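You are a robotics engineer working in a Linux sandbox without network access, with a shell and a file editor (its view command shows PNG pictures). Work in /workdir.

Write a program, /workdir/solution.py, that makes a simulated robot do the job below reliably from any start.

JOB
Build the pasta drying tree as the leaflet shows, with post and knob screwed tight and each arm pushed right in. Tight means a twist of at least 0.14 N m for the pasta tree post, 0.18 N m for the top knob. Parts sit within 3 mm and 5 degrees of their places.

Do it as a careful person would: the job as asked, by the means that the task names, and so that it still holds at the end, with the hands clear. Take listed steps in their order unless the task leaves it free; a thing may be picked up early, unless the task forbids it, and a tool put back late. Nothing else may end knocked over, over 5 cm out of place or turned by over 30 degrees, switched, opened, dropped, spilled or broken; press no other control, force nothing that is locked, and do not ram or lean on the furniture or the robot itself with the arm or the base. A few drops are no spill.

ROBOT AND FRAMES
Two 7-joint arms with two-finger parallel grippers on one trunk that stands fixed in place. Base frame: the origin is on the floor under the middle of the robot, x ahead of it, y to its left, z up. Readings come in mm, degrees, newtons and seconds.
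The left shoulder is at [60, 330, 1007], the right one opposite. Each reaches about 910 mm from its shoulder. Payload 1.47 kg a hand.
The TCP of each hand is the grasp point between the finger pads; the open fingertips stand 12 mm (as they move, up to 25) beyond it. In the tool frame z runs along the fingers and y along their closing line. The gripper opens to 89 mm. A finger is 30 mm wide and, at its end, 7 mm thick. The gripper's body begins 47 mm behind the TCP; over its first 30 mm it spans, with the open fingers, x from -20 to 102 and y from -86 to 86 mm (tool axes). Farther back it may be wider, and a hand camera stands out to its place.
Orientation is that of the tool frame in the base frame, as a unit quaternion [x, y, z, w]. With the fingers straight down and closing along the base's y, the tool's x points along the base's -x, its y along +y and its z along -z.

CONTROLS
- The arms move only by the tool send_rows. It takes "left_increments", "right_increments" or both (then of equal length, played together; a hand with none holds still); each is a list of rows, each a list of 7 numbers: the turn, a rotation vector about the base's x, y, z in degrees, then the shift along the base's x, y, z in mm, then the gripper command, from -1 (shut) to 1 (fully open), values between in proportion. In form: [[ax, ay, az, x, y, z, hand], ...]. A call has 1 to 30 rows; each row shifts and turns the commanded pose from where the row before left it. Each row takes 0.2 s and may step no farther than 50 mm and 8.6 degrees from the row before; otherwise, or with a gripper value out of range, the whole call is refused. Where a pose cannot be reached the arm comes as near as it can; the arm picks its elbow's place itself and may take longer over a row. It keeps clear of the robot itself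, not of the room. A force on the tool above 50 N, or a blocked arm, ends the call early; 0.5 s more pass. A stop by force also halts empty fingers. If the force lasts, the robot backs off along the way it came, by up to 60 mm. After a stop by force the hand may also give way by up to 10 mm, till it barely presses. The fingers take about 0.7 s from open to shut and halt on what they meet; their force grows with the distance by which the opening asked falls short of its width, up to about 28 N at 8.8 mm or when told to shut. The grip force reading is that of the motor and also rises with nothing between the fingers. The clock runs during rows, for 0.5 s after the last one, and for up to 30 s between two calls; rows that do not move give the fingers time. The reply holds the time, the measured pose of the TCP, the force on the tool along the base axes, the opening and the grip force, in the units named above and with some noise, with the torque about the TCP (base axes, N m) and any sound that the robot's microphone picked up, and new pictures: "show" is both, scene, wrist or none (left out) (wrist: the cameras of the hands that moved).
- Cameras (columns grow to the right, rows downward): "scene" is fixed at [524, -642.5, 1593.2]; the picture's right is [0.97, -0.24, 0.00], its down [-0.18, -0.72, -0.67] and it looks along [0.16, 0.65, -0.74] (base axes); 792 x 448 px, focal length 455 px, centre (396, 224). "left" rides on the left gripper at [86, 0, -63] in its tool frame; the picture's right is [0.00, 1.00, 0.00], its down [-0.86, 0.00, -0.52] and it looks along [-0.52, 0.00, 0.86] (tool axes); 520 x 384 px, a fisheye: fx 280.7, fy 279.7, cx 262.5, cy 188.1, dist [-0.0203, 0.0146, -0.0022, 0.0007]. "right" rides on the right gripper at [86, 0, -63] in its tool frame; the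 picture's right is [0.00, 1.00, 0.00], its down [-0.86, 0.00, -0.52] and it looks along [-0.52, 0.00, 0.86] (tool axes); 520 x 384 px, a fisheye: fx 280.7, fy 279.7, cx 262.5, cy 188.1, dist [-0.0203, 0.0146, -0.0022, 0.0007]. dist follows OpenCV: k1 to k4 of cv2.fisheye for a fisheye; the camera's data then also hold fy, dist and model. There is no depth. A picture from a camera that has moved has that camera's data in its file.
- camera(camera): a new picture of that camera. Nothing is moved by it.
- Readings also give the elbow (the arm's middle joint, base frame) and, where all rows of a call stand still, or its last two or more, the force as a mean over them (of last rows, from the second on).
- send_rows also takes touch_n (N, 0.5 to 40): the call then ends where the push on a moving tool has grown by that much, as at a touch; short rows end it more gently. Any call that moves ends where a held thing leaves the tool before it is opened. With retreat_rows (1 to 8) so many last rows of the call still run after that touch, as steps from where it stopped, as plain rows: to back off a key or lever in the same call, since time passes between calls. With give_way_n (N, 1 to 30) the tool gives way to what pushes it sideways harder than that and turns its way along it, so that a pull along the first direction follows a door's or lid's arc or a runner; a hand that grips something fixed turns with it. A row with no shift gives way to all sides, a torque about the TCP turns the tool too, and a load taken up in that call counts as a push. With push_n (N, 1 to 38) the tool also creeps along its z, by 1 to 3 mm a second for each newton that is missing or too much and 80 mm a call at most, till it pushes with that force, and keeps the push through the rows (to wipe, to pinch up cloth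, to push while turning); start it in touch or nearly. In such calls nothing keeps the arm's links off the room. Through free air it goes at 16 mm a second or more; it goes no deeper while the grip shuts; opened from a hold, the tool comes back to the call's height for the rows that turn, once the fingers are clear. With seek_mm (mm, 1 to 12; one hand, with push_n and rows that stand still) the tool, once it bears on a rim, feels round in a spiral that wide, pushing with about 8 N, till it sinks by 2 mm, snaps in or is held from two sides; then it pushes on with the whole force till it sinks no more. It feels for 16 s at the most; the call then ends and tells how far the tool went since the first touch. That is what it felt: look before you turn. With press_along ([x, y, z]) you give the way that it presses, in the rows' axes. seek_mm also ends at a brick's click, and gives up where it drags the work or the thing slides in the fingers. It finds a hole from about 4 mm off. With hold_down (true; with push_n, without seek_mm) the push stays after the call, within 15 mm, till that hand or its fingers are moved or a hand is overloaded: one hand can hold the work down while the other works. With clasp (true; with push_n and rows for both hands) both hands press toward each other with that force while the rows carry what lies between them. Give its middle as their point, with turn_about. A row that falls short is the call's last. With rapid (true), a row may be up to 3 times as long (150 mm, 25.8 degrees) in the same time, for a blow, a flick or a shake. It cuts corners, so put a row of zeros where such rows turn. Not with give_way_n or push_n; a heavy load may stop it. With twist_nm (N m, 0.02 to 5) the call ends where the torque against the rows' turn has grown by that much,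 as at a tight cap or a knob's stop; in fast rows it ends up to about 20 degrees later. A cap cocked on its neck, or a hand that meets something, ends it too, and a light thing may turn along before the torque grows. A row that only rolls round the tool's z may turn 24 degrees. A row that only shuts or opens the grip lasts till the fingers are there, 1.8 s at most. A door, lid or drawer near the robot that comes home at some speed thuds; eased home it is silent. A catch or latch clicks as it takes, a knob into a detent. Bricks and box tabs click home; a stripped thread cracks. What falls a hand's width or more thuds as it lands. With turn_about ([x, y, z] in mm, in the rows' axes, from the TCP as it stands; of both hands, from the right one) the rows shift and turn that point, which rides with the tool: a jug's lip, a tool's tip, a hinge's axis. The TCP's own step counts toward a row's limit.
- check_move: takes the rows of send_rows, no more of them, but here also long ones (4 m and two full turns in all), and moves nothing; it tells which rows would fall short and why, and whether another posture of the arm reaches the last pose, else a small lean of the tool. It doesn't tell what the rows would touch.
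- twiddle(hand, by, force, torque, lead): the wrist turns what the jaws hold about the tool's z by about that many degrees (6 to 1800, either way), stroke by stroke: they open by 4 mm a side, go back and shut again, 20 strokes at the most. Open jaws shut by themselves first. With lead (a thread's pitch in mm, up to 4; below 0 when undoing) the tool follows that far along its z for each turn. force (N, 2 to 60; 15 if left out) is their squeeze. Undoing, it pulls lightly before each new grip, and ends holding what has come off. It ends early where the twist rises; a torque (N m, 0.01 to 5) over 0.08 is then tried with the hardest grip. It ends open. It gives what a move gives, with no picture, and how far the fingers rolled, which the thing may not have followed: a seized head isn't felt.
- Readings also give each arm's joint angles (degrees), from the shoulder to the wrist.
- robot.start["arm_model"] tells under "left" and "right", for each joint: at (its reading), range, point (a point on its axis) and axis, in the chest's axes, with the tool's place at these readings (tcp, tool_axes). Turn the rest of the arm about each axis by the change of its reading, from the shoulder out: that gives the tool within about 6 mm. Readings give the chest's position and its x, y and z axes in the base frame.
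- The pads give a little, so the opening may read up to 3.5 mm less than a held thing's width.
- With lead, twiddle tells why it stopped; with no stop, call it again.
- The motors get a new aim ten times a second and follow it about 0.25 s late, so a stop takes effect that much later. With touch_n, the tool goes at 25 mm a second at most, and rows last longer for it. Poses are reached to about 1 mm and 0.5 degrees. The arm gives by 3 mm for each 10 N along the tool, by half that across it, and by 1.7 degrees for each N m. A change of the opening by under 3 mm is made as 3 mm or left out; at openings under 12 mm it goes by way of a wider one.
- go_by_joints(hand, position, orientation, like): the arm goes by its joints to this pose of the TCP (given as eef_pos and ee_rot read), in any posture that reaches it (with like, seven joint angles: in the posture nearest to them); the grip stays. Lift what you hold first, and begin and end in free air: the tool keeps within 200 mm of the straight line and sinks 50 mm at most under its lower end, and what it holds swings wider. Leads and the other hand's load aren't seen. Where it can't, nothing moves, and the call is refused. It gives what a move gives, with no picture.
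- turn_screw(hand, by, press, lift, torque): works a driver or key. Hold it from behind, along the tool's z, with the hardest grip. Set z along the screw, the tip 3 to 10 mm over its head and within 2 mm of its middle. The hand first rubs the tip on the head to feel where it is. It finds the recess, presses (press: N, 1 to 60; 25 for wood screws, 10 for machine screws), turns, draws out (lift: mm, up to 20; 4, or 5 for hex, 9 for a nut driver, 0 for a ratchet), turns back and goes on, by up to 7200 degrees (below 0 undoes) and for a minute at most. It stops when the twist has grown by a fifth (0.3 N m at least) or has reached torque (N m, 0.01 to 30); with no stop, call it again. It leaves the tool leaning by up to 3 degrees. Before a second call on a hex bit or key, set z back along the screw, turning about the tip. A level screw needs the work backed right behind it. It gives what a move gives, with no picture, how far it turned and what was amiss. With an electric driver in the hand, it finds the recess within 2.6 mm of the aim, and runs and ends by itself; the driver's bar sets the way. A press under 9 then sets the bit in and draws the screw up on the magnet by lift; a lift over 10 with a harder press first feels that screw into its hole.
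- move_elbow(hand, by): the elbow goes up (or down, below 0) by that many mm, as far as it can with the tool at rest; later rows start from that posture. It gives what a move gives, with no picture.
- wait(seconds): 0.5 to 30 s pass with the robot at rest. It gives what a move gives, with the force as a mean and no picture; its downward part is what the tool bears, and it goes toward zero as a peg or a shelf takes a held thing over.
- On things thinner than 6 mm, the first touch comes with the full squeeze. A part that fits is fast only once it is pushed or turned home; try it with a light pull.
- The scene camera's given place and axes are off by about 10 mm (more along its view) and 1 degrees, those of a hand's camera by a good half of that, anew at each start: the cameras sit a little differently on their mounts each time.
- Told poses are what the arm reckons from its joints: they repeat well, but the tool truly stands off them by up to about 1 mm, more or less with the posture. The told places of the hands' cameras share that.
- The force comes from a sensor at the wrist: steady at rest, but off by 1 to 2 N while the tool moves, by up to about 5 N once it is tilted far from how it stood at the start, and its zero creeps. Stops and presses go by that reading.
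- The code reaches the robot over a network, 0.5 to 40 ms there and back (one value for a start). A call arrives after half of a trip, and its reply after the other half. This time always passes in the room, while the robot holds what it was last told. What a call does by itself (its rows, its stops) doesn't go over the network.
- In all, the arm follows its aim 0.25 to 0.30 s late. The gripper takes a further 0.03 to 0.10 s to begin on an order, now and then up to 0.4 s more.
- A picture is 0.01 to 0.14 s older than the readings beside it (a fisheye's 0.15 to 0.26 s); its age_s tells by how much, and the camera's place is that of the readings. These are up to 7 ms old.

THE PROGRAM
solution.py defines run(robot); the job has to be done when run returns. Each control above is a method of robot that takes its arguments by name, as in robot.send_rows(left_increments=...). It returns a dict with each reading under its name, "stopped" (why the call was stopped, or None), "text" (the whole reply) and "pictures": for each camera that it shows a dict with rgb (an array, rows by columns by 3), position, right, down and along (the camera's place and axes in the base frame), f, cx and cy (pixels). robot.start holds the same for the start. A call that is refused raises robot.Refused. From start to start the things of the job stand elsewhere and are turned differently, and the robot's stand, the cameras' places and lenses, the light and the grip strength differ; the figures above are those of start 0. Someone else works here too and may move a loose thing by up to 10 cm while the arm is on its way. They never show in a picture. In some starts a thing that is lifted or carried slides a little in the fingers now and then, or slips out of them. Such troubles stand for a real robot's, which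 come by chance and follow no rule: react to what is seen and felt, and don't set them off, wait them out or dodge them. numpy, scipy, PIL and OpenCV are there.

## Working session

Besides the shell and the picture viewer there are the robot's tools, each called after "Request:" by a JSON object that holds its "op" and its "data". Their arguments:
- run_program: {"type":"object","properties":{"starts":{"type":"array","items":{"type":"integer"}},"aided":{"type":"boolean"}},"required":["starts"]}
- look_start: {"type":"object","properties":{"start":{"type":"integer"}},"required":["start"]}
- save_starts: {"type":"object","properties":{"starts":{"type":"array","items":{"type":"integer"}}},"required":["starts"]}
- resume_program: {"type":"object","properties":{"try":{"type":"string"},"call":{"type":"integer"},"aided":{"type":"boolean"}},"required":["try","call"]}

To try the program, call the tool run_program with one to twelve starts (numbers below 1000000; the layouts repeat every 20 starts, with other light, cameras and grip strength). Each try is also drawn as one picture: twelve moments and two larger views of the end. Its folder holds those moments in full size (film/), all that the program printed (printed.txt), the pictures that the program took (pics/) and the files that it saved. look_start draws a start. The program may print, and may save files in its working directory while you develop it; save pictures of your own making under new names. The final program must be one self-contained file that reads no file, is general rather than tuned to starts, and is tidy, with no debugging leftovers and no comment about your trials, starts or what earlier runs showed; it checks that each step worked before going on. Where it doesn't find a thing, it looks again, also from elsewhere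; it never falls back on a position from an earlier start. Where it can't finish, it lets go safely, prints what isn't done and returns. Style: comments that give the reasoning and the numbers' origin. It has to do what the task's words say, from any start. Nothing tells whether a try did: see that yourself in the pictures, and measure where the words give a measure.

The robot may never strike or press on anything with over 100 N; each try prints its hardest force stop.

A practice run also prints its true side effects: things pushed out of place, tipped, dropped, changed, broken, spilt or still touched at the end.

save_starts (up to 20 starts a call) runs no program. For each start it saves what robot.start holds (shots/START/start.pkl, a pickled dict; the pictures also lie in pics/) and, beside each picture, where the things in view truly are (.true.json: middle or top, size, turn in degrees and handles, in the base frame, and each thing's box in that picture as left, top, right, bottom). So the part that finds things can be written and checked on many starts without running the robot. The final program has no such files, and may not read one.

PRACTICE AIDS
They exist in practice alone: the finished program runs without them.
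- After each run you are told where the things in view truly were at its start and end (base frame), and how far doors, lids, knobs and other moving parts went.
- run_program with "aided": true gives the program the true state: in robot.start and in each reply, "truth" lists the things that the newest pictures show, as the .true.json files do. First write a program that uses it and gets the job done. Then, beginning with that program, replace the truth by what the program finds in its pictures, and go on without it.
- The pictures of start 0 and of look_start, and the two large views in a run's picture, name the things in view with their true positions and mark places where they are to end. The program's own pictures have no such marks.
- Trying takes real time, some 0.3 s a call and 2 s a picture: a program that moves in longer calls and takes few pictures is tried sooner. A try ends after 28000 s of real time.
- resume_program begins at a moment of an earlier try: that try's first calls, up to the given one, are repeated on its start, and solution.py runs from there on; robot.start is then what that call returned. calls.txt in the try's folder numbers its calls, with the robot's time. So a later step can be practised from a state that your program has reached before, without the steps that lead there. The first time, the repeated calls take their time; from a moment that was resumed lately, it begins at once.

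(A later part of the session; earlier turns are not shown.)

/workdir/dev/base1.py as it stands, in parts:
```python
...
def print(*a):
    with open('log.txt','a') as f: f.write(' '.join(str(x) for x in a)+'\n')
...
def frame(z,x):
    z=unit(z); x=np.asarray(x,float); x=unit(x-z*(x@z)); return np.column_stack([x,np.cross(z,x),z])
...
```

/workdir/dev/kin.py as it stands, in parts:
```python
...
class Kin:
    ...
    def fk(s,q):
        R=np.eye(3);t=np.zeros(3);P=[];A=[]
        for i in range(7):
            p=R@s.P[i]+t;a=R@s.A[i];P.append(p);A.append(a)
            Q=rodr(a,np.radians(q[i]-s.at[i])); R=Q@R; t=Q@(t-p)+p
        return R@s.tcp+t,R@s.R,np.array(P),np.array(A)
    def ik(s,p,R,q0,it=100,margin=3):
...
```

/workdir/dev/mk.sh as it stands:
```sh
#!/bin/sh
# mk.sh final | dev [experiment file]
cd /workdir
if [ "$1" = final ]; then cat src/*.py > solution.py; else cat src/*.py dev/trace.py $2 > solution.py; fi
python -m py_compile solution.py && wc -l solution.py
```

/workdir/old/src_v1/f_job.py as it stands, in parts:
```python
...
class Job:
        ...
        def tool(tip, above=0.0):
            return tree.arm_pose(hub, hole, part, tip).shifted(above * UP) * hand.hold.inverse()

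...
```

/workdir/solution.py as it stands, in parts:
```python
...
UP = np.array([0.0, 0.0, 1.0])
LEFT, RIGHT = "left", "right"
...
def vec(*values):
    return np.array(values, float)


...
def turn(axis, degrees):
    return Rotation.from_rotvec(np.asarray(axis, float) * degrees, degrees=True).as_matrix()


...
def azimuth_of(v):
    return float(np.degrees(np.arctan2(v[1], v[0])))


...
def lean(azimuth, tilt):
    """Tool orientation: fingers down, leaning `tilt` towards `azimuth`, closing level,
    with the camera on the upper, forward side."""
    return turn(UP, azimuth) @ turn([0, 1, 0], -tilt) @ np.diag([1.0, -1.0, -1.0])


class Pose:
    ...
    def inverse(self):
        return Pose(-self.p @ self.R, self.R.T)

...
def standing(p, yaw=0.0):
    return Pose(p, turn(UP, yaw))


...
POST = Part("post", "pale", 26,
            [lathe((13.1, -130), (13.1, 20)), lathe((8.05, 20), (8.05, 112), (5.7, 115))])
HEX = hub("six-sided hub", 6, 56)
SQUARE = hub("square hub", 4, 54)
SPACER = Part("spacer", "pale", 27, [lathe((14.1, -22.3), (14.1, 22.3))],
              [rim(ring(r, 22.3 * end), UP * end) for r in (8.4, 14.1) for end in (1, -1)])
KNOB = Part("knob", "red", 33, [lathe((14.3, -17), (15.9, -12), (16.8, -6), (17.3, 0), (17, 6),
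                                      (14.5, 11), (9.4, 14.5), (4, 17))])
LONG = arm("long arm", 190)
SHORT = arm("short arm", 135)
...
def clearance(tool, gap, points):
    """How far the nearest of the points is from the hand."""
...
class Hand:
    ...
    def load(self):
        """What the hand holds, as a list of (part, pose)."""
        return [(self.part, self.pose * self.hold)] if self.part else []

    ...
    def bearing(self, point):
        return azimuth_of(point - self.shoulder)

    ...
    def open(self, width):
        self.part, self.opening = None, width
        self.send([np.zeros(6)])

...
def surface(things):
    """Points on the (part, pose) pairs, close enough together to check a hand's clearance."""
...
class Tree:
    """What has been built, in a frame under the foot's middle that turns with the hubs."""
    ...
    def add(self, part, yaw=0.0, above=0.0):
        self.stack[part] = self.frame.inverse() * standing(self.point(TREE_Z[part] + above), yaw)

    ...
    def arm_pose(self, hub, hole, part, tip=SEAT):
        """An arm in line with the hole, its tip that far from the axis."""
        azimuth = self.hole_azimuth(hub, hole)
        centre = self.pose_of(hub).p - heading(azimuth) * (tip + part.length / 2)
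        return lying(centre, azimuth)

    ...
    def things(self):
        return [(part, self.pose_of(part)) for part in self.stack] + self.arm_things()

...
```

View /workdir/v/a.png

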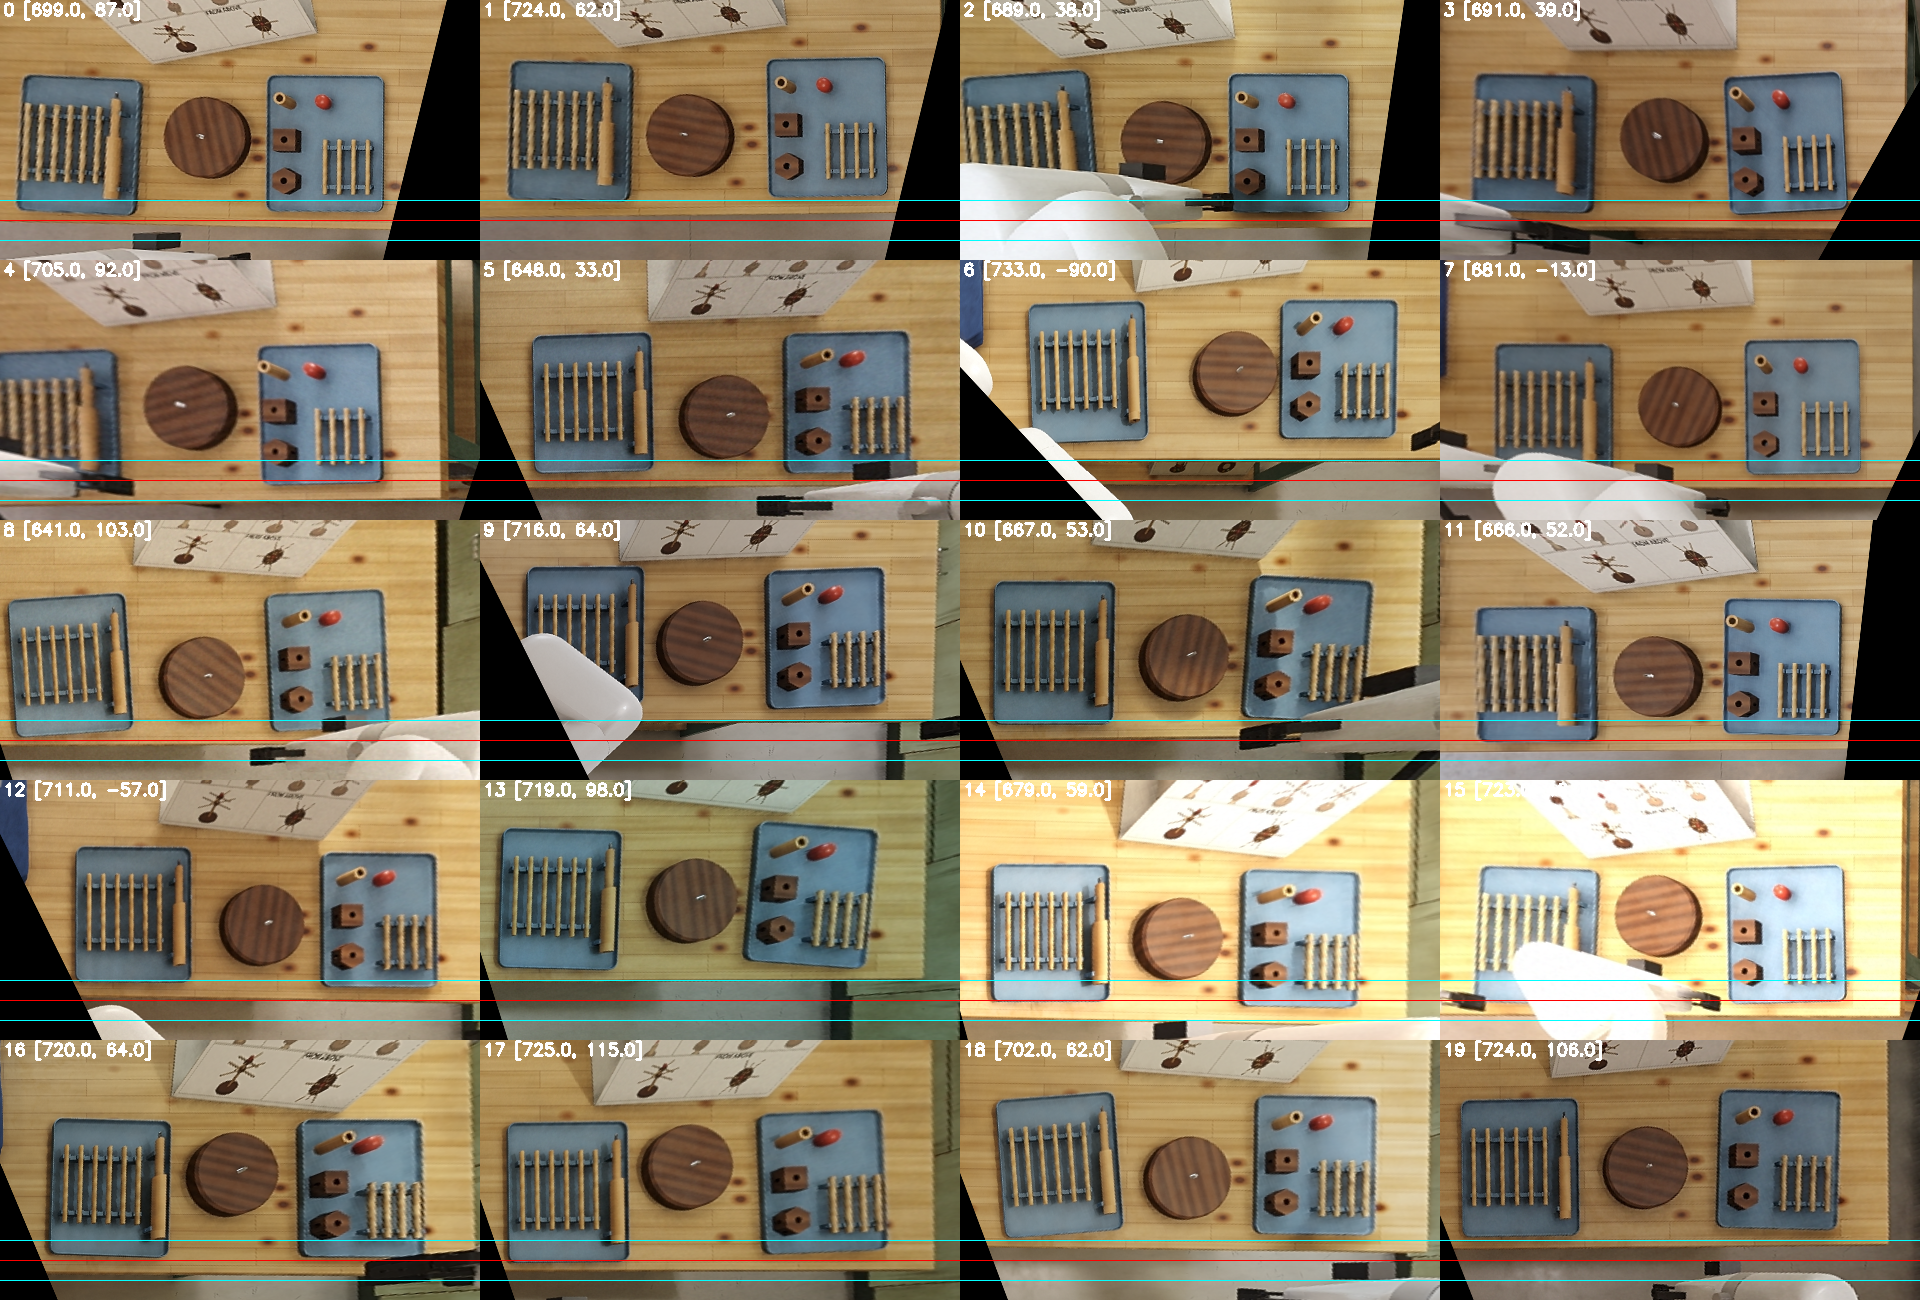

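```bash
cd /workdir && sh dev/mk.sh final >/dev/null && cat > dev/r3.py <<'EOF'
import sys,pickle; sys.path[:0]=['/workdir','/workdir/dev']
from solution import *
from kin import Kin
st=pickle.load(open('shots/0/start.pkl','rb'))
def wrist(hand,tool):
    q=tool.inverse()(hand.shoulder)+vec(0,0,247); return np.hypot(np.hypot(q[0],q[1])-76,q[2])
def tool_for(tree,hub,hole,part,tilt,fromtip,roll,tip):
    p=tree.arm_pose(hub,hole,part,tip); way=p.axis; az=azimuth_of(way)
    R=lean(az,tilt) if tilt>0 else lean(az+180,-tilt)
    Q=turn(way,roll); return Pose(p.p+way*(part.length/2-fromtip)+Q@(13.5*UP),Q@R)
for (x0,y0) in ((655,0),(655,60),(605,30),(700,0),(733,-90)):
  print('tree',x0,y0)
  for side,hub,part,betas in ((LEFT,HEX,LONG,(30,-30,90,-90)),(RIGHT,SQUARE,SHORT,(45,-45,35,-35,135,-135))):
    hand=Hand(None,side,{}); 
    for beta in betas:
        tree=Tree(standing([x0,y0,740])); b=hand.bearing(tree.frame.p); az=b+beta+180
        for p in (POST,HEX,SPACER,SQUARE,KNOB): tree.add(p,az if p in(hub,) else az+45*(p is SQUARE))
        if part is SHORT: tree.arms[HEX]={i:LONG for i in range(6)}
        P=surface(tree.things()); best={}
        for tilt in (45,-0.01,-20,-35):
            for fromtip in ((95,120,145) if part is LONG else (67,90,110)):
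                for roll in range(-75,76,15):
                    T=[tool_for(tree,hub,0,part,tilt,fromtip,roll,t) for t in (10.5,36)]
                    c=clearance(T[0],24,P)
                    if c<12: continue
                    w=max(wrist(hand,t) for t in T)
                    if tilt not in best or w<best[tilt][0]: best[tilt]=(round(w),fromtip,roll,round(c))
        print('  ',side,beta,best)
EOF
python dev/r3.py
```

```text
tree 655 0
   left 30 {45: (848, 95, 75, 49), -0.01: (650, 95, 75, 57), -20: (579, 95, 75, 38), -35: (546, 95, 75, 16)}
   left -30 {45: (848, 95, -75, 49), -0.01: (650, 95, -75, 57), -20: (579, 95, -75, 38), -35: (546, 95, -75, 16)}
   left 90 {45: (512, 95, 75, 49), -0.01: (426, 95, 75, 57), -20: (427, 95, 75, 38), -35: (430, 95, 75, 16)}
   left -90 {45: (512, 95, -75, 49), -0.01: (426, 95, -75, 57), -20: (427, 95, -75, 38), -35: (430, 95, -75, 16)}
   right 45 {45: (748, 67, 75, 23), -0.01: (559, 67, 75, 32), -20: (506, 67, 75, 23), -35: (490, 67, 75, 13)}
   right -45 {45: (748, 67, -75, 23), -0.01: (559, 67, -75, 32), -20: (506, 67, -75, 23), -35: (490, 67, -75, 13)}
   right 35 {45: (798, 67, 75, 23), -0.01: (603, 67, 75, 32), -20: (536, 67, 75, 23), -35: (508, 67, 75, 13)}
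   right -35 {45: (798, 67, -75, 23), -0.01: (603, 67, -75, 32), -20: (536, 67, -75, 23), -35: (508, 67, -75, 13)}
   right 135 {45: (333, 110, 75, 41), -0.01: (367, 110, 75, 43), -20: (435, 110, 75, 36), -35: (499, 110, 75, 25)}
   right -135 {45: (333, 110, -75, 41), -0.01: (367, 110, -75, 43), -20: (435, 110, -75, 36), -35: (499, 110, -75, 25)}
tree 655 60
   left 30 {45: (823, 95, 75, 49), -0.01: (625, 95, 75, 57), -20: (553, 95, 75, 38), -35: (519, 95, 75, 16)}
   left -30 {45: (823, 95, -75, 49), -0.01: (625, 95, -75, 57), -20: (553, 95, -75, 38), -35: (519, 95, -75, 16)}
   left 90 {45: (488, 95, 75, 49), -0.01: (400, 95, 75, 57), -20: (401, 95, 75, 38), -35: (403, 95, 75, 16)}
   left -90 {45: (488, 95, -75, 49), -0.01: (400, 95, -75, 57), -20: (401, 95, -75, 38), -35: (403, 95, -75, 16)}
   right 45 {45: (776, 67, 75, 23), -0.01: (588, 67, 75, 32), -20: (536, 67, 75, 23), -35: (521, 67, 75, 13)}
   right -45 {45: (776, 67, -75, 23), -0.01: (588, 67, -75, 32), -20: (536, 67, -75, 23), -35: (521, 67, -75, 13)}
   right 35 {45: (827, 67, 75, 23), -0.01: (632, 67, 75, 32), -20: (566, 67, 75, 23), -35: (538, 67, 75, 13)}
   right -35 {45: (827, 67, -75, 23), -0.01: (632, 67, -75, 32), -20: (566, 67, -75, 23), -35: (538, 67, -75, 13)}
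   right 135 {45: (364, 110, 75, 41), -0.01: (398, 110, 75, 43), -20: (465, 110, 75, 36), -35: (528, 110, 75, 25)}
   right -135 {45: (364, 110, -75, 41), -0.01: (398, 110, -75, 43), -20: (465, 110, -75, 36), -35: (528, 110, -75, 25)}
tree 605 30
   left 30 {45: (795, 95, 75, 49), -0.01: (597, 95, 75, 57), -20: (524, 95, 75, 38), -35: (489, 95, 75, 16)}
   left -30 {45: (795, 95, -75, 49), -0.01: (597, 95, -75, 57), -20: (524, 95, -75, 38), -35: (489, 95, -75, 16)}
   left 90 {45: (462, 95, 75, 49), -0.01: (369, 95, 75, 57), -20: (371, 95, 75, 38), -35: (372, 95, 75, 16)}
   left -90 {45: (462, 95, -75, 49), -0.01: (369, 95, -75, 57), -20: (371, 95, -75, 38), -35: (372, 95, -75, 16)}
   right 45 {45: (724, 67, 75, 23), -0.01: (534, 67, 75, 32), -20: (479, 67, 75, 23), -35: (463, 67, 75, 13)}
   right -45 {45: (724, 67, -75, 23), -0.01: (534, 67, -75, 32), -20: (479, 67, -75, 23), -35: (463, 67, -75, 13)}
   right 35 {45: (773, 67, 75, 23), -0.01: (578, 67, 75, 32), -20: (510, 67, 75, 23), -35: (481, 67, 75, 13)}
   right -35 {45: (773, 67, -75, 23), -0.01: (578, 67, -75, 32), -20: (510, 67, -75, 23), -35: (481, 67, -75, 13)}
   right 135 {45: (306, 110, 75, 41), -0.01: (340, 110, 75, 43), -20: (409, 110, 75, 36), -35: (473, 110, 75, 25)}
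   right -135 {45: (306, 110, -75, 41), -0.01: (340, 110, -75, 43), -20: (409, 110, -75, 36), -35: (473, 110, -75, 25)}
tree 700 0
   left 30 {45: (885, 95, 75, 49), -0.01: (687, 95, 75, 57), -20: (617, 95, 75, 38), -35: (585, 95, 75, 16)}
   left -30 {45: (885, 95, -75, 49), -0.01: (687, 95, -75, 57), -20: (617, 95, -75, 38), -35: (585, 95, -75, 16)}
   left 90 {45: (546, 95, 75, 49), -0.01: (465, 95, 75, 57), -20: (465, 95, 75, 38), -35: (469, 95, 75, 16)}
   left -90 {45: (546, 95, -75, 49), -0.01: (465, 95, -75, 57), -20: (465, 95, -75, 38), -35: (469, 95, -75, 16)}
   right 45 {45: (784, 67, 75, 23), -0.01: (596, 67, 75, 32), -20: (544, 67, 75, 23), -35: (530, 67, 75, 13)}
   right -45 {45: (784, 67, -75, 23), -0.01: (596, 67, -75, 32), -20: (544, 67, -75, 23), -35: (530, 67, -75, 13)}
   right 35 {45: (835, 67, 75, 23), -0.01: (640, 67, 75, 32), -20: (574, 67, 75, 23), -35: (547, 67, 75, 13)}
   right -35 {45: (835, 67, -75, 23), -0.01: (640, 67, -75, 32), -20: (574, 67, -75, 23), -35: (547, 67, -75, 13)}
   right 135 {45: (373, 110, 75, 41), -0.01: (406, 110, 75, 43), -20: (474, 110, 75, 36), -35: (536, 110, 75, 25)}
   right -135 {45: (373, 110, -75, 41), -0.01: (406, 110, -75, 43), -20: (474, 110, -75, 36), -35: (536, 110, -75, 25)}
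tree 733 -90
   left 30 {45: (953, 95, 75, 49), -0.01: (756, 95, 75, 57), -20: (688, 95, 75, 38), -35: (656, 95, 75, 16)}
   left -30 {45: (953, 95, -75, 49), -0.01: (756, 95, -75, 57), -20: (688, 95, -75, 38), -35: (656, 95, -75, 16)}
   left 90 {45: (612, 95, 75, 49), -0.01: (537, 95, 75, 57), -20: (537, 95, 75, 38), -35: (542, 95, 75, 16)}
   left -90 {45: (612, 95, -75, 49), -0.01: (537, 95, -75, 57), -20: (537, 95, -75, 38), -35: (542, 95, -75, 16)}
   right 45 {45: (779, 67, 75, 23), -0.01: (591, 67, 75, 32), -20: (539, 67, 75, 23), -35: (524, 67, 75, 13)}
   right -45 {45: (779, 67, -75, 23), -0.01: (591, 67, -75, 32), -20: (539, 67, -75, 23), -35: (524, 67, -75, 13)}
   right 35 {45: (830, 67, 75, 23), -0.01: (635, 67, 75, 32), -20: (569, 67, 75, 23), -35: (542, 67, 75, 13)}
   right -35 {45: (830, 67, -75, 23), -0.01: (635, 67, -75, 32), -20: (569, 67, -75, 23), -35: (542, 67, -75, 13)}
   right 135 {45: (367, 110, 75, 41), -0.01: (401, 110, 75, 43), -20: (468, 110, 75, 36), -35: (531, 110, 75, 25)}
   right -135 {45: (367, 110, -75, 41), -0.01: (401, 110, -75, 43), -20: (468, 110, -75, 36), -35: (531, 110, -75, 25)}
```

```bash
cd /workdir && cat > dev/sing.py <<'EOF'
import re,glob,sys,numpy as np
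rows=[]
for f in sorted(glob.glob('runs/%s*/log.txt'%sys.argv[1])):
    for i,l in enumerate(open(f)):
        m=re.search(r' J ((?:-?\d+ ){7})',l)
        if m:
            J=np.array(m.group(1).split(),int); rows.append((np.hypot(J[1],J[5]),f[5:-8],i,re.sub(r' F \[.*?\]','',l.strip())[:130]))
rows.sort()
for r in rows[:int(sys.argv[2])]: print('%.0f'%r[0],*r[1:])
print(len(rows),np.percentile([r[0] for r in rows],[1,5,25,50]))
EOF
python dev/sing.py 02[03] 28; sed -n 520,566p runs/023_start6/log.txt | grep -vE "find|TRUE" | sed 's/ F \[.*\] Tz[-.0-9]*//' | cut -c1-150
```

```text
1 023_start5 422 rise.move r t523 [ 638.4  -85.2 1076.7] az24.6 Tz0.72 g55.9 J 11 1 13 124 12 -1 -12
1 023_start5 462 rise.move r t567 [ 475.2  129.3 1101.5] az46.4 Tz-1.60 g55.7 J 30 -1 14 125 -16 -1 14 STOP stopped in row 1 (right hand): the arm 
2 023_start5 409 rise.move r t517 [ 672.6 -176.8 1085.5] az15.9 Tz2.21 g55.7 J 16 2 0 123 18 -1 -18 STOP stopped in row 1 (right hand): the arm was
4 023_start5 335 rise.move r t435 [ 653.1 -167.6 1102.1] az15.7 Tz-0.29 g55.9 J 15 -2 0 125 0 3 0 STOP stopped in row 3 (right hand): the arm was b
4 023_start5 466 rise.move r t569 [ 458.9  128.8 1089.7] az48.2 Tz-1.77 g55.7 J 26 -2 20 128 -12 -3 11 STOP stopped in row 1 (right hand): the arm 
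4 023_start5 411 put_back.move r t518 [ 498.5   98.5 1084.2] az43.5 Tz-1.80 g55.7 J 27 0 15 128 -8 -4 8 STOP stopped in row 1 (right hand): the arm
4 023_start5 470 rise.move r t570 [ 604.2  -20.7 1104.7] az31.2 Tz1.56 g55.9 J 14 0 16 122 8 4 -8
4 023_start5 331 rise.move r t433 [ 500.4  109.7 1075.6] az44.0 Tz-1.72 g55.9 J 33 1 7 126 -21 -4 19 STOP stopped in row 2 (right hand): the arm wa
4 023_start5 317 thread.move r t426 [ 585.9    9.1 1066.3] az32.6 Tz0.21 g55.9 J 29 2 2 126 -6 -4 5
4 023_start5 455 thread.move r t562 [ 585.7    8.2 1067.2] az32.8 Tz0.14 g55.9 J 26 2 5 126 -5 -4 4
5 023_start5 326 rise.move r t431 [ 491.4  113.2 1075.2] az44.9 Tz-1.79 g55.9 J 35 0 7 127 -16 -5 15 STOP stopped in row 1 (right hand): the arm wa
5 023_start5 413 put_back.move r t519 [ 680.7 -228.4 1057.4] az10.6 Tz2.09 g55.7 J 9 3 2 125 12 -4 -12 STOP stopped in row 2 (right hand): the arm 
5 023_start2 1093 put_back.move r t1403 [ 628.8 -295.1 1000.5] az-0.0 Tz0.02 g9.6 J 119 5 -114 135 5 1 1
5 023_start5 365 thread.move r t471 [ 587.4    7.  1068. ] az32.1 Tz0.32 g55.9 J 26 2 3 126 -13 -5 12
5 023_start5 402 thread.move r t513 [ 583.6   12.5 1066.6] az33.0 Tz-0.05 g55.9 J 27 2 4 127 -6 -5 5
5 023_start6 466 rise.move r t645 [ 651.1 -265.9 1076.6] az-0.2 Tz0.10 g55.9 J 139 5 -138 130 -37 -2 41
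6 023_start5 464 put_back.move r t568 [ 610.8  -21.1 1057.8] az30.5 Tz1.62 g55.7 J 16 4 14 125 7 -4 -8 STOP stopped in row 1 (right hand): the arm 
6 023_start5 416 rise.move r t520 [ 444.5  135.3 1076.8] az49.8 Tz-1.86 g55.9 J 22 -2 26 131 -6 -6 5 STOP stopped in row 1 (right hand): the arm wa
7 023_start5 324 rise.move r t430 [ 624.4  -73.4 1063. ] az25.5 Tz-0.17 g55.7 J 19 1 6 128 7 -7 -8 STOP stopped in row 1 (right hand): the arm was 
7 023_start5 328 put_back.move r t432 [ 669.1 -298.4 1037.3] az3.4 Tz2.22 g55.9 J 16 2 -14 131 -3 -7 2 STOP stopped in row 2 (right hand): the arm 
8 023_start6 467 thread.move r t647 [ 660.1 -105.1 1068. ] az20.4 Tz0.15 g55.9 J 147 -8 -131 118 -51 0 43
9 023_start2 348 thread.move r t494 [ 633.8   -0.3 1068. ] az30.0 Tz-0.02 g55.9 J 15 8 12 118 -17 -3 14
9 023_start2 832 rise.move l t1091 [686.6 375.7 997.9] az4.1 Tz-0.04 g9.6 J -9 8 4 123 -3 3 2
9 023_start5 337 put_back.move r t437 [ 589.  -185.7  997.8] az0.4 Tz0.08 g55.9 J -12 -5 23 131 -105 7 113
9 023_start2 783 rise.move l t1031 [689.4 340.  999.7] az4.4 Tz-0.06 g9.6 J -5 8 2 122 -17 4 18
9 023_start2 879 rise.move l t1150 [683.8 411.7 999.8] az4.2 Tz-0.04 g9.6 J -18 8 11 123 8 4 -11
9 023_start5 333 put_back.move r t433 [ 662.3 -279.  1023.1] az5.4 Tz2.29 g55.9 J 11 2 -7 132 -7 -9 6 STOP stopped in row 2 (right hand): the arm w
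9 023_start5 468 put_back.move r t570 [ 628.6  -54.6 1036.3] az27.3 Tz1.68 g55.7 J 7 6 18 126 2 -7 -4 STOP stopped in row 1 (right hand): the arm w
3479 [13.32479813 30.52867504 44.38468204 73.66138744]
   lower.stir r t709 [ 726.6  -81.3 1035.1] az20.2 g27.1 J 18 21 2 96 -2 23 1 
   lower.feel r t711 [ 726.5  -80.8 1012.4] az20.2 g27.1 J 18 22 2 97 -2 20 2 STOP stopped in row 7 (right hand): the force on the tool changed
   lower.stir r t714 [ 726.7  -81.2 1010.6] az20.4 g27.1 J 18 22 2 97 -2 19 2 
   lower.feel r t716 [726.7 -81.3 989.3] az20.4 g27.1 J 18 23 2 99 -2 17 2 STOP stopped in row 6 (right hand): the force on the tool changed
   lower.stir r t718 [726.9 -82.  987.5] az20.3 g27.1 J 18 23 2 99 -3 16 2 
   lower.feel r t720 [726.7 -81.4 985.1] az20.4 g27.1 J 18 24 2 99 -3 16 2 STOP stopped in row 5 (right hand): the force on the tool changed
SETBACK the spacer didn't go on
   rise.move r t721 [ 725.3  -80.8 1086. ] az20.4 g27.1 J 18 19 2 89 -2 31 1 
   put_back.move r t723 [ 846.5 -265.2  999.3] az4.9 g27.1 J 5 39 -1 73 2 26 -1 
   put_back.move r t725 [ 846.  -265.8  833.2] az4.4 g27.1 J 5 52 -1 79 2 8 -1 
   put_back.move r t726 [ 846.2 -264.2  832.9] az4.9 g27.1 J 5 52 0 79 2 8 -2 
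   put_back.move r t727 [ 845.2 -265.   832.7] az4.9 g27.1 J 5 52 0 79 2 8 -2 
   put_back.feel r t730 [ 845.8 -265.6  778.1] az4.9 g27.1 J 4 59 0 77 2 3 -2 STOP stopped in row 12 (right hand): the force on the tool change
   put_back.open r t731 [ 845.7 -265.7  777.9] az4.9 g40.7 J 4 59 0 77 2 3 -2 
   put_back.shift r t732 [ 845.  -265.6  833. ] az4.9 g40.7 J 5 52 0 79 2 7 -2 
   rise.move r t735 [ 845.3 -265.6 1085. ] az4.9 g40.7 J 5 37 -1 62 1 39 -1 
   park.move r t738 [ 539.7 -479.7 1084.8] az0.2 g40.7 J -10 -16 -9 125 11 41 -26 
== STEP thread spacer call 521 t 738.10
   inspect.move r t741 [ 618.4 -121.3 1044.4] az20.3 g40.7 J 136 -14 -107 138 21 -37 -27 
LOOK 045_inspect t741 call 524
   locate True by [ 0.8 -1.6] -0.7 err [-0.3 -0.7] 0.1 s 0.69
   measure spacer d [ 15.4   0.4 -22.2] 0.0 err [-102.9  183.7  178.3] s 0.17
   rise.move r t742 [ 618.9 -121.3 1084.4] az20.1 g40.7 J 113 -6 -86 137 17 -28 -18 
   inspect.move r t744 [ 644.1 -162.9 1044.2] az45.6 g40.7 J 109 -49 -93 131 -17 -9 -38 
LOOK 046_inspect t745 call 529
   locate True by [-0.3 -0. ] -0.4 err [-0.6 -0.8] -0.2 s 0.56
   measure spacer d [-0.6  0.4 -0.5] 0.0 err [-119.3  183.6  200. ] s 0.14
   rise.move r t746 [ 644.7 -163.2 1085.1] az45.5 g40.7 J 106 -47 -87 129 -16 -5 -36 
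   inspect.move r t748 [ 611.5  -72.6 1044.4] az-4.4 g40.7 J 175 -40 -113 109 61 -76 -62 
LOOK 047_inspect t749 call 533
   locate True by [0.7 0.3] 0.2 err [ 0.1 -0.5] 0.0 s 0.68
   measure spacer d [ 9.4 -5.6 -9.9] 0.0 err [-108.5  177.9  190.6] s 0.20
   rise.move r t750 [ 611.4  -72.3 1085.3] az-4.4 g40.7 J 174 -36 -110 105 66 -74 -68 
   survey.move r t752 [ 635.8 -400.  1070. ] az0.3 g40.7 J 151 -57 -91 41 108 -91 -164 
LOOK 048_survey t754 call 538
   take.move r t756 [ 664.7 -381.6 1058.9] az0.8 g50.8 J 161 -61 -87 27 97 -91 -169  right hand out of reach, approached as far as the arm can: row 2 
SETBACK the right hand fell short of its aim
   rise.move r t756 [ 663.4 -381.4 1062.6] az0.8 g50.8 J 163 -61 -87 24 96 -92 -170  right hand out of reach, approached as far as the arm can: row 1 
SETBACK the right hand fell short of its aim
== STEP thread spacer call 541 t 764.30
```

```bash
cd /workdir && python - <<'EOF'
import pickle,numpy as np,sys
sys.path.insert(0,'dev')
from kin import Kin
np.set_printoptions(precision=2,suppress=True,linewidth=200)
st=pickle.load(open('shots/0/start.pkl','rb'))
for h in('left','right'):
    k=Kin(st,h); x,R,P,A=k.fk([0,0,0,110,0,0,0]); print(h,x,R,P,A,sep='\n')
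EOF
grep -n "go_by" runs/023_start6/calls.txt | cut -c1-260 | tail -12
```

```text
left
[ 718.82  329.98 1242.56]
[[ 0.34 -0.    0.94]
 [-0.   -1.   -0.  ]
 [ 0.94 -0.   -0.34]]
[[  60.1   329.9  1006.9 ]
 [  60.1   329.9  1006.9 ]
 [  60.16  329.89 1299.93]
 [ 112.61  329.89 1299.94]
 [ 461.    329.91 1255.58]
 [ 461.    329.91 1255.58]
 [ 578.07  329.94 1293.84]]
[[ 0.    0.   -1.  ]
 [-0.    1.    0.  ]
 [ 0.   -0.   -1.  ]
 [ 0.    1.   -0.  ]
 [-0.94  0.    0.34]
 [ 0.    1.    0.  ]
 [-0.94  0.    0.34]]
right
[ 718.89 -330.27 1242.63]
[[ 0.34 -0.    0.94]
 [-0.   -1.   -0.  ]
 [ 0.94 -0.   -0.34]]
[[  60.1  -330.1  1006.9 ]
 [  60.1  -330.1  1006.9 ]
 [  60.14 -330.13 1299.9 ]
 [ 112.62 -330.13 1299.9 ]
 [ 460.95 -330.19 1255.59]
 [ 460.95 -330.19 1255.59]
 [ 578.11 -330.25 1293.82]]
[[ 0.    0.    1.  ]
 [ 0.    1.    0.  ]
 [-0.   -0.    1.  ]
 [ 0.    1.   -0.  ]
 [ 0.94 -0.   -0.34]
 [ 0.    1.    0.  ]
 [ 0.94 -0.   -0.34]]
1:1 3.1 s go_by_joints
2:2 7.4 s go_by_joints
478:478 672.5 s go_by_joints
541:541 764.3 s go_by_joints
561:561 790.8 s go_by_joints
583:583 815.2 s go_by_joints
602:602 839.3 s go_by_joints
621:621 862.1 s go_by_joints
```

```bash
cd /workdir && sed -n 566,600p runs/023_start6/log.txt | grep -vE "find|TRUE" | sed 's/ F \[.*\] Tz[-.0-9]*//' | cut -c1-130 | head -14; cat > dev/ik1.py <<'EOF'
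import pickle,numpy as np,sys,re
sys.path.insert(0,'dev')
from kin import Kin,Rot
np.set_printoptions(precision=0,suppress=True,linewidth=200)
st=pickle.load(open('shots/2/start.pkl','rb')); K={h[0]:Kin(st,h) for h in('left','right')}
last={}; n=0
for l in open('runs/023_start2/log.txt'):
    m=re.search(r'(\S+) ([lr]) t\d+ .* J ((?:-?\d+ ){7})',l)
    if not m: continue
    h=m.group(2); J=np.array(m.group(3).split(),float); k=K[h]
    if h in last and np.abs(J-last[h]).max()>25 and m.group(1) in('park.move','survey.move','inspect.move','add_arm.swing','sight_arm.move','rise.move'):
        a,A,_,_=k.fk(last[h]); b,B,_,_=k.fk(J); q=last[h].copy(); w=Rot.from_matrix(B@A.T).as_rotvec()
        for u in np.linspace(0,1,60)[1:]: q,e=k.ik(a+(b-a)*u,Rot.from_rotvec(w*u).as_matrix()@A,q,it=5,margin=0)
        n+=1
        if n%3==0: print(m.group(1),h,last[h],J,q-J)
    last[h]=J
EOF
python dev/ik1.py | head -30
```

```text
== STEP thread spacer call 541 t 764.30
   inspect.move r t767 [ 619.7 -122.3 1044.4] az20.3 g50.8 J 80 12 -68 138 -17 -36 23 
LOOK 049_inspect t768 call 544
   locate True by [-0.8 -0.5] 0.3 err [-0.7 -1. ] 0.4 s 0.72
   measure spacer d [ 13.8  -0.3 -19.4] 0.0 err [-105.   182.7  181.1] s 0.22
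   rise.move r t769 [ 619.7 -122.6 1084.1] az20.5 g50.8 J 103 0 -82 138 1 -27 -1 
   inspect.move r t771 [ 645.5 -163.3 1044.6] az45.1 g50.8 J 110 -49 -95 130 -30 -9 -26 
LOOK 050_inspect t772 call 548
   locate True by [-0.   0.1] -0.7 err [-0.8 -0.9] -0.4 s 0.58
   measure spacer d [-1.1  0.3  0.8] 0.0 err [-119.9  183.4  201.3] s 0.10
   rise.move r t773 [ 645.3 -164.3 1085.1] az45.0 g50.8 J 106 -48 -89 128 -29 -4 -24 
   inspect.move r t775 [ 612.   -73.3 1044.6] az-4.6 g50.8 J 175 -40 -113 109 61 -76 -63 
LOOK 051_inspect t776 call 552
   locate True by [0.5 0.2] 0.4 err [-0.2 -0.7] 0.0 s 0.69
park.move r [ 49.  10. -20. 106.   9.  18.  -7.] [ 29. -24. -44. 126. -11.  41.  -9.] [-2.  1.  2.  0.  2. -0. -1.]
rise.move l [ 58.  64. -38. 122.  12. -83.  33.] [ 73.  27. -57. 134.  -5. -61.  25.] [-1. -0.  1.  0.  0.  0. -1.]
rise.move l [-19.  48.  55. 131.   9. -62. -41.] [-35.  19.  72. 131.  24. -39. -34.] [-0.  0.  0. -0.  0. -0. -0.]
rise.move r [  28.   18.   -8.  128. -141.   25.  158.] [ 29. -10. -12. 130. -72.  16.  79.] [ 2. -0. -2. -0. -0.  0.  0.]
rise.move r [ 19.  45.  -5.  91.  23.   3. -18.] [ 27.  28. -19.  78.  15.  35.  -8.] [-1. -0.  1.  0. -1. -0.  0.]
survey.move r [ 53. -39. -59. 124. -38.  49.   8.] [ 75. -12. -63. 112. -19.  52.  20.] [-1.  0.  1.  0.  0. -0. -0.]
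park.move r [ 20.   3.   9. 133.   1. -26.  -1.] [ 44. -32. -55. 125. -26.  44.   1.] [ 3. -2. -2. -0. -4.  1.  3.]
park.move r [-29.   7.  65. 133.  17. -28. -20.] [ -36.   10.   14.   85. -168.  -56.  152.] [-11.   1.  14.  -0.  -4.   0.   3.]
rise.move l [  6.  31.   3. 123.  30. -21. -20.] [ 57.  15. -53. 121.  27.   5. -12.] [-0. -0.  0.  0. -0. -0.  0.]
park.move l [-63. -21.  56. 124.  79.  62. -97.] [-89. -33.  55. 122.  52.  58. -54.] [ 0.  0. -0.  0. -0. -0.  0.]
park.move l [-87.  58. 106. 128. -37.  29. -22.] [-126.   40.  120.  123.  -38.   50.    8.] [-0. -0.  0.  0.  1. -0. -0.]
park.move l [-86.  58. 106. 127. -38.  29. -20.] [-125.   41.  119.  124.  -40.   50.   10.] [-1. -1.  0.  0.  1. -1. -1.]
park.move l [-86.  58. 105. 127. -37.  28. -22.] [-125.   40.  120.  123.  -39.   50.    9.] [-1. -1.  0.  0.  2. -1. -1.]
park.move l [-85.  57. 105. 126. -37.  28. -21.] [-125.   40.  120.  123.  -39.   50.    9.] [-1. -1.  0.  0.  1. -1. -1.]
park.move l [ 13.  -6.  30. 120. -61.  44.  91.] [ 28. -23. -43. 126. -10.  41. -10.] [ 1. -0. -1. -0. -1.  0.  1.]
add_arm.swing r [ 22.  20.  14.  98. -53.  30.  66.] [ 37.  34.  10.  74. -54.  60.  86.] [-0.  0.  0. -0. -0.  0.  0.]
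rise.move r [ 20.  24. -17. 138.  -3. -27.  10.] [ 126.   16. -124.  127.   26.   18.  -15.] [ 1. -1. -1.  0. -2. -0.  1.]
survey.move r [ 15.  23. -11.  83.  62.  65. -92.] [ 21.  -6. -13. 114.  -5.  49.  10.] [ 1. -0. -1. -0. -0.  0.  0.]
park.move r [104.  67. -93.  86.  33.  49.  42.] [ 124.   19. -149.  124.   31.   46.  -40.] [ 1. -0. -1.  0. -0. -0.  0.]
survey.move r [ -5. -16. -13. 125.   9.  41. -25.] [  0.  -5.   6. 113.  -3.  50.   8.] [ 1.  0. -1.  0. -0. -0.  0.]
park.move r [ 99.  43. -71.  87.  -7.  44.  65.] [ 128.   18. -152.  124.   28.   45.  -38.] [ 26.  -2. -23.   1. -11.  -3.   8.]
park.move r [ -8.  24.  22.  84.  49.  55. -88.] [-31. -16.   9. 125.  20.  43. -33.] [-2. -0.  2. -0.  1.  0. -1.]
```

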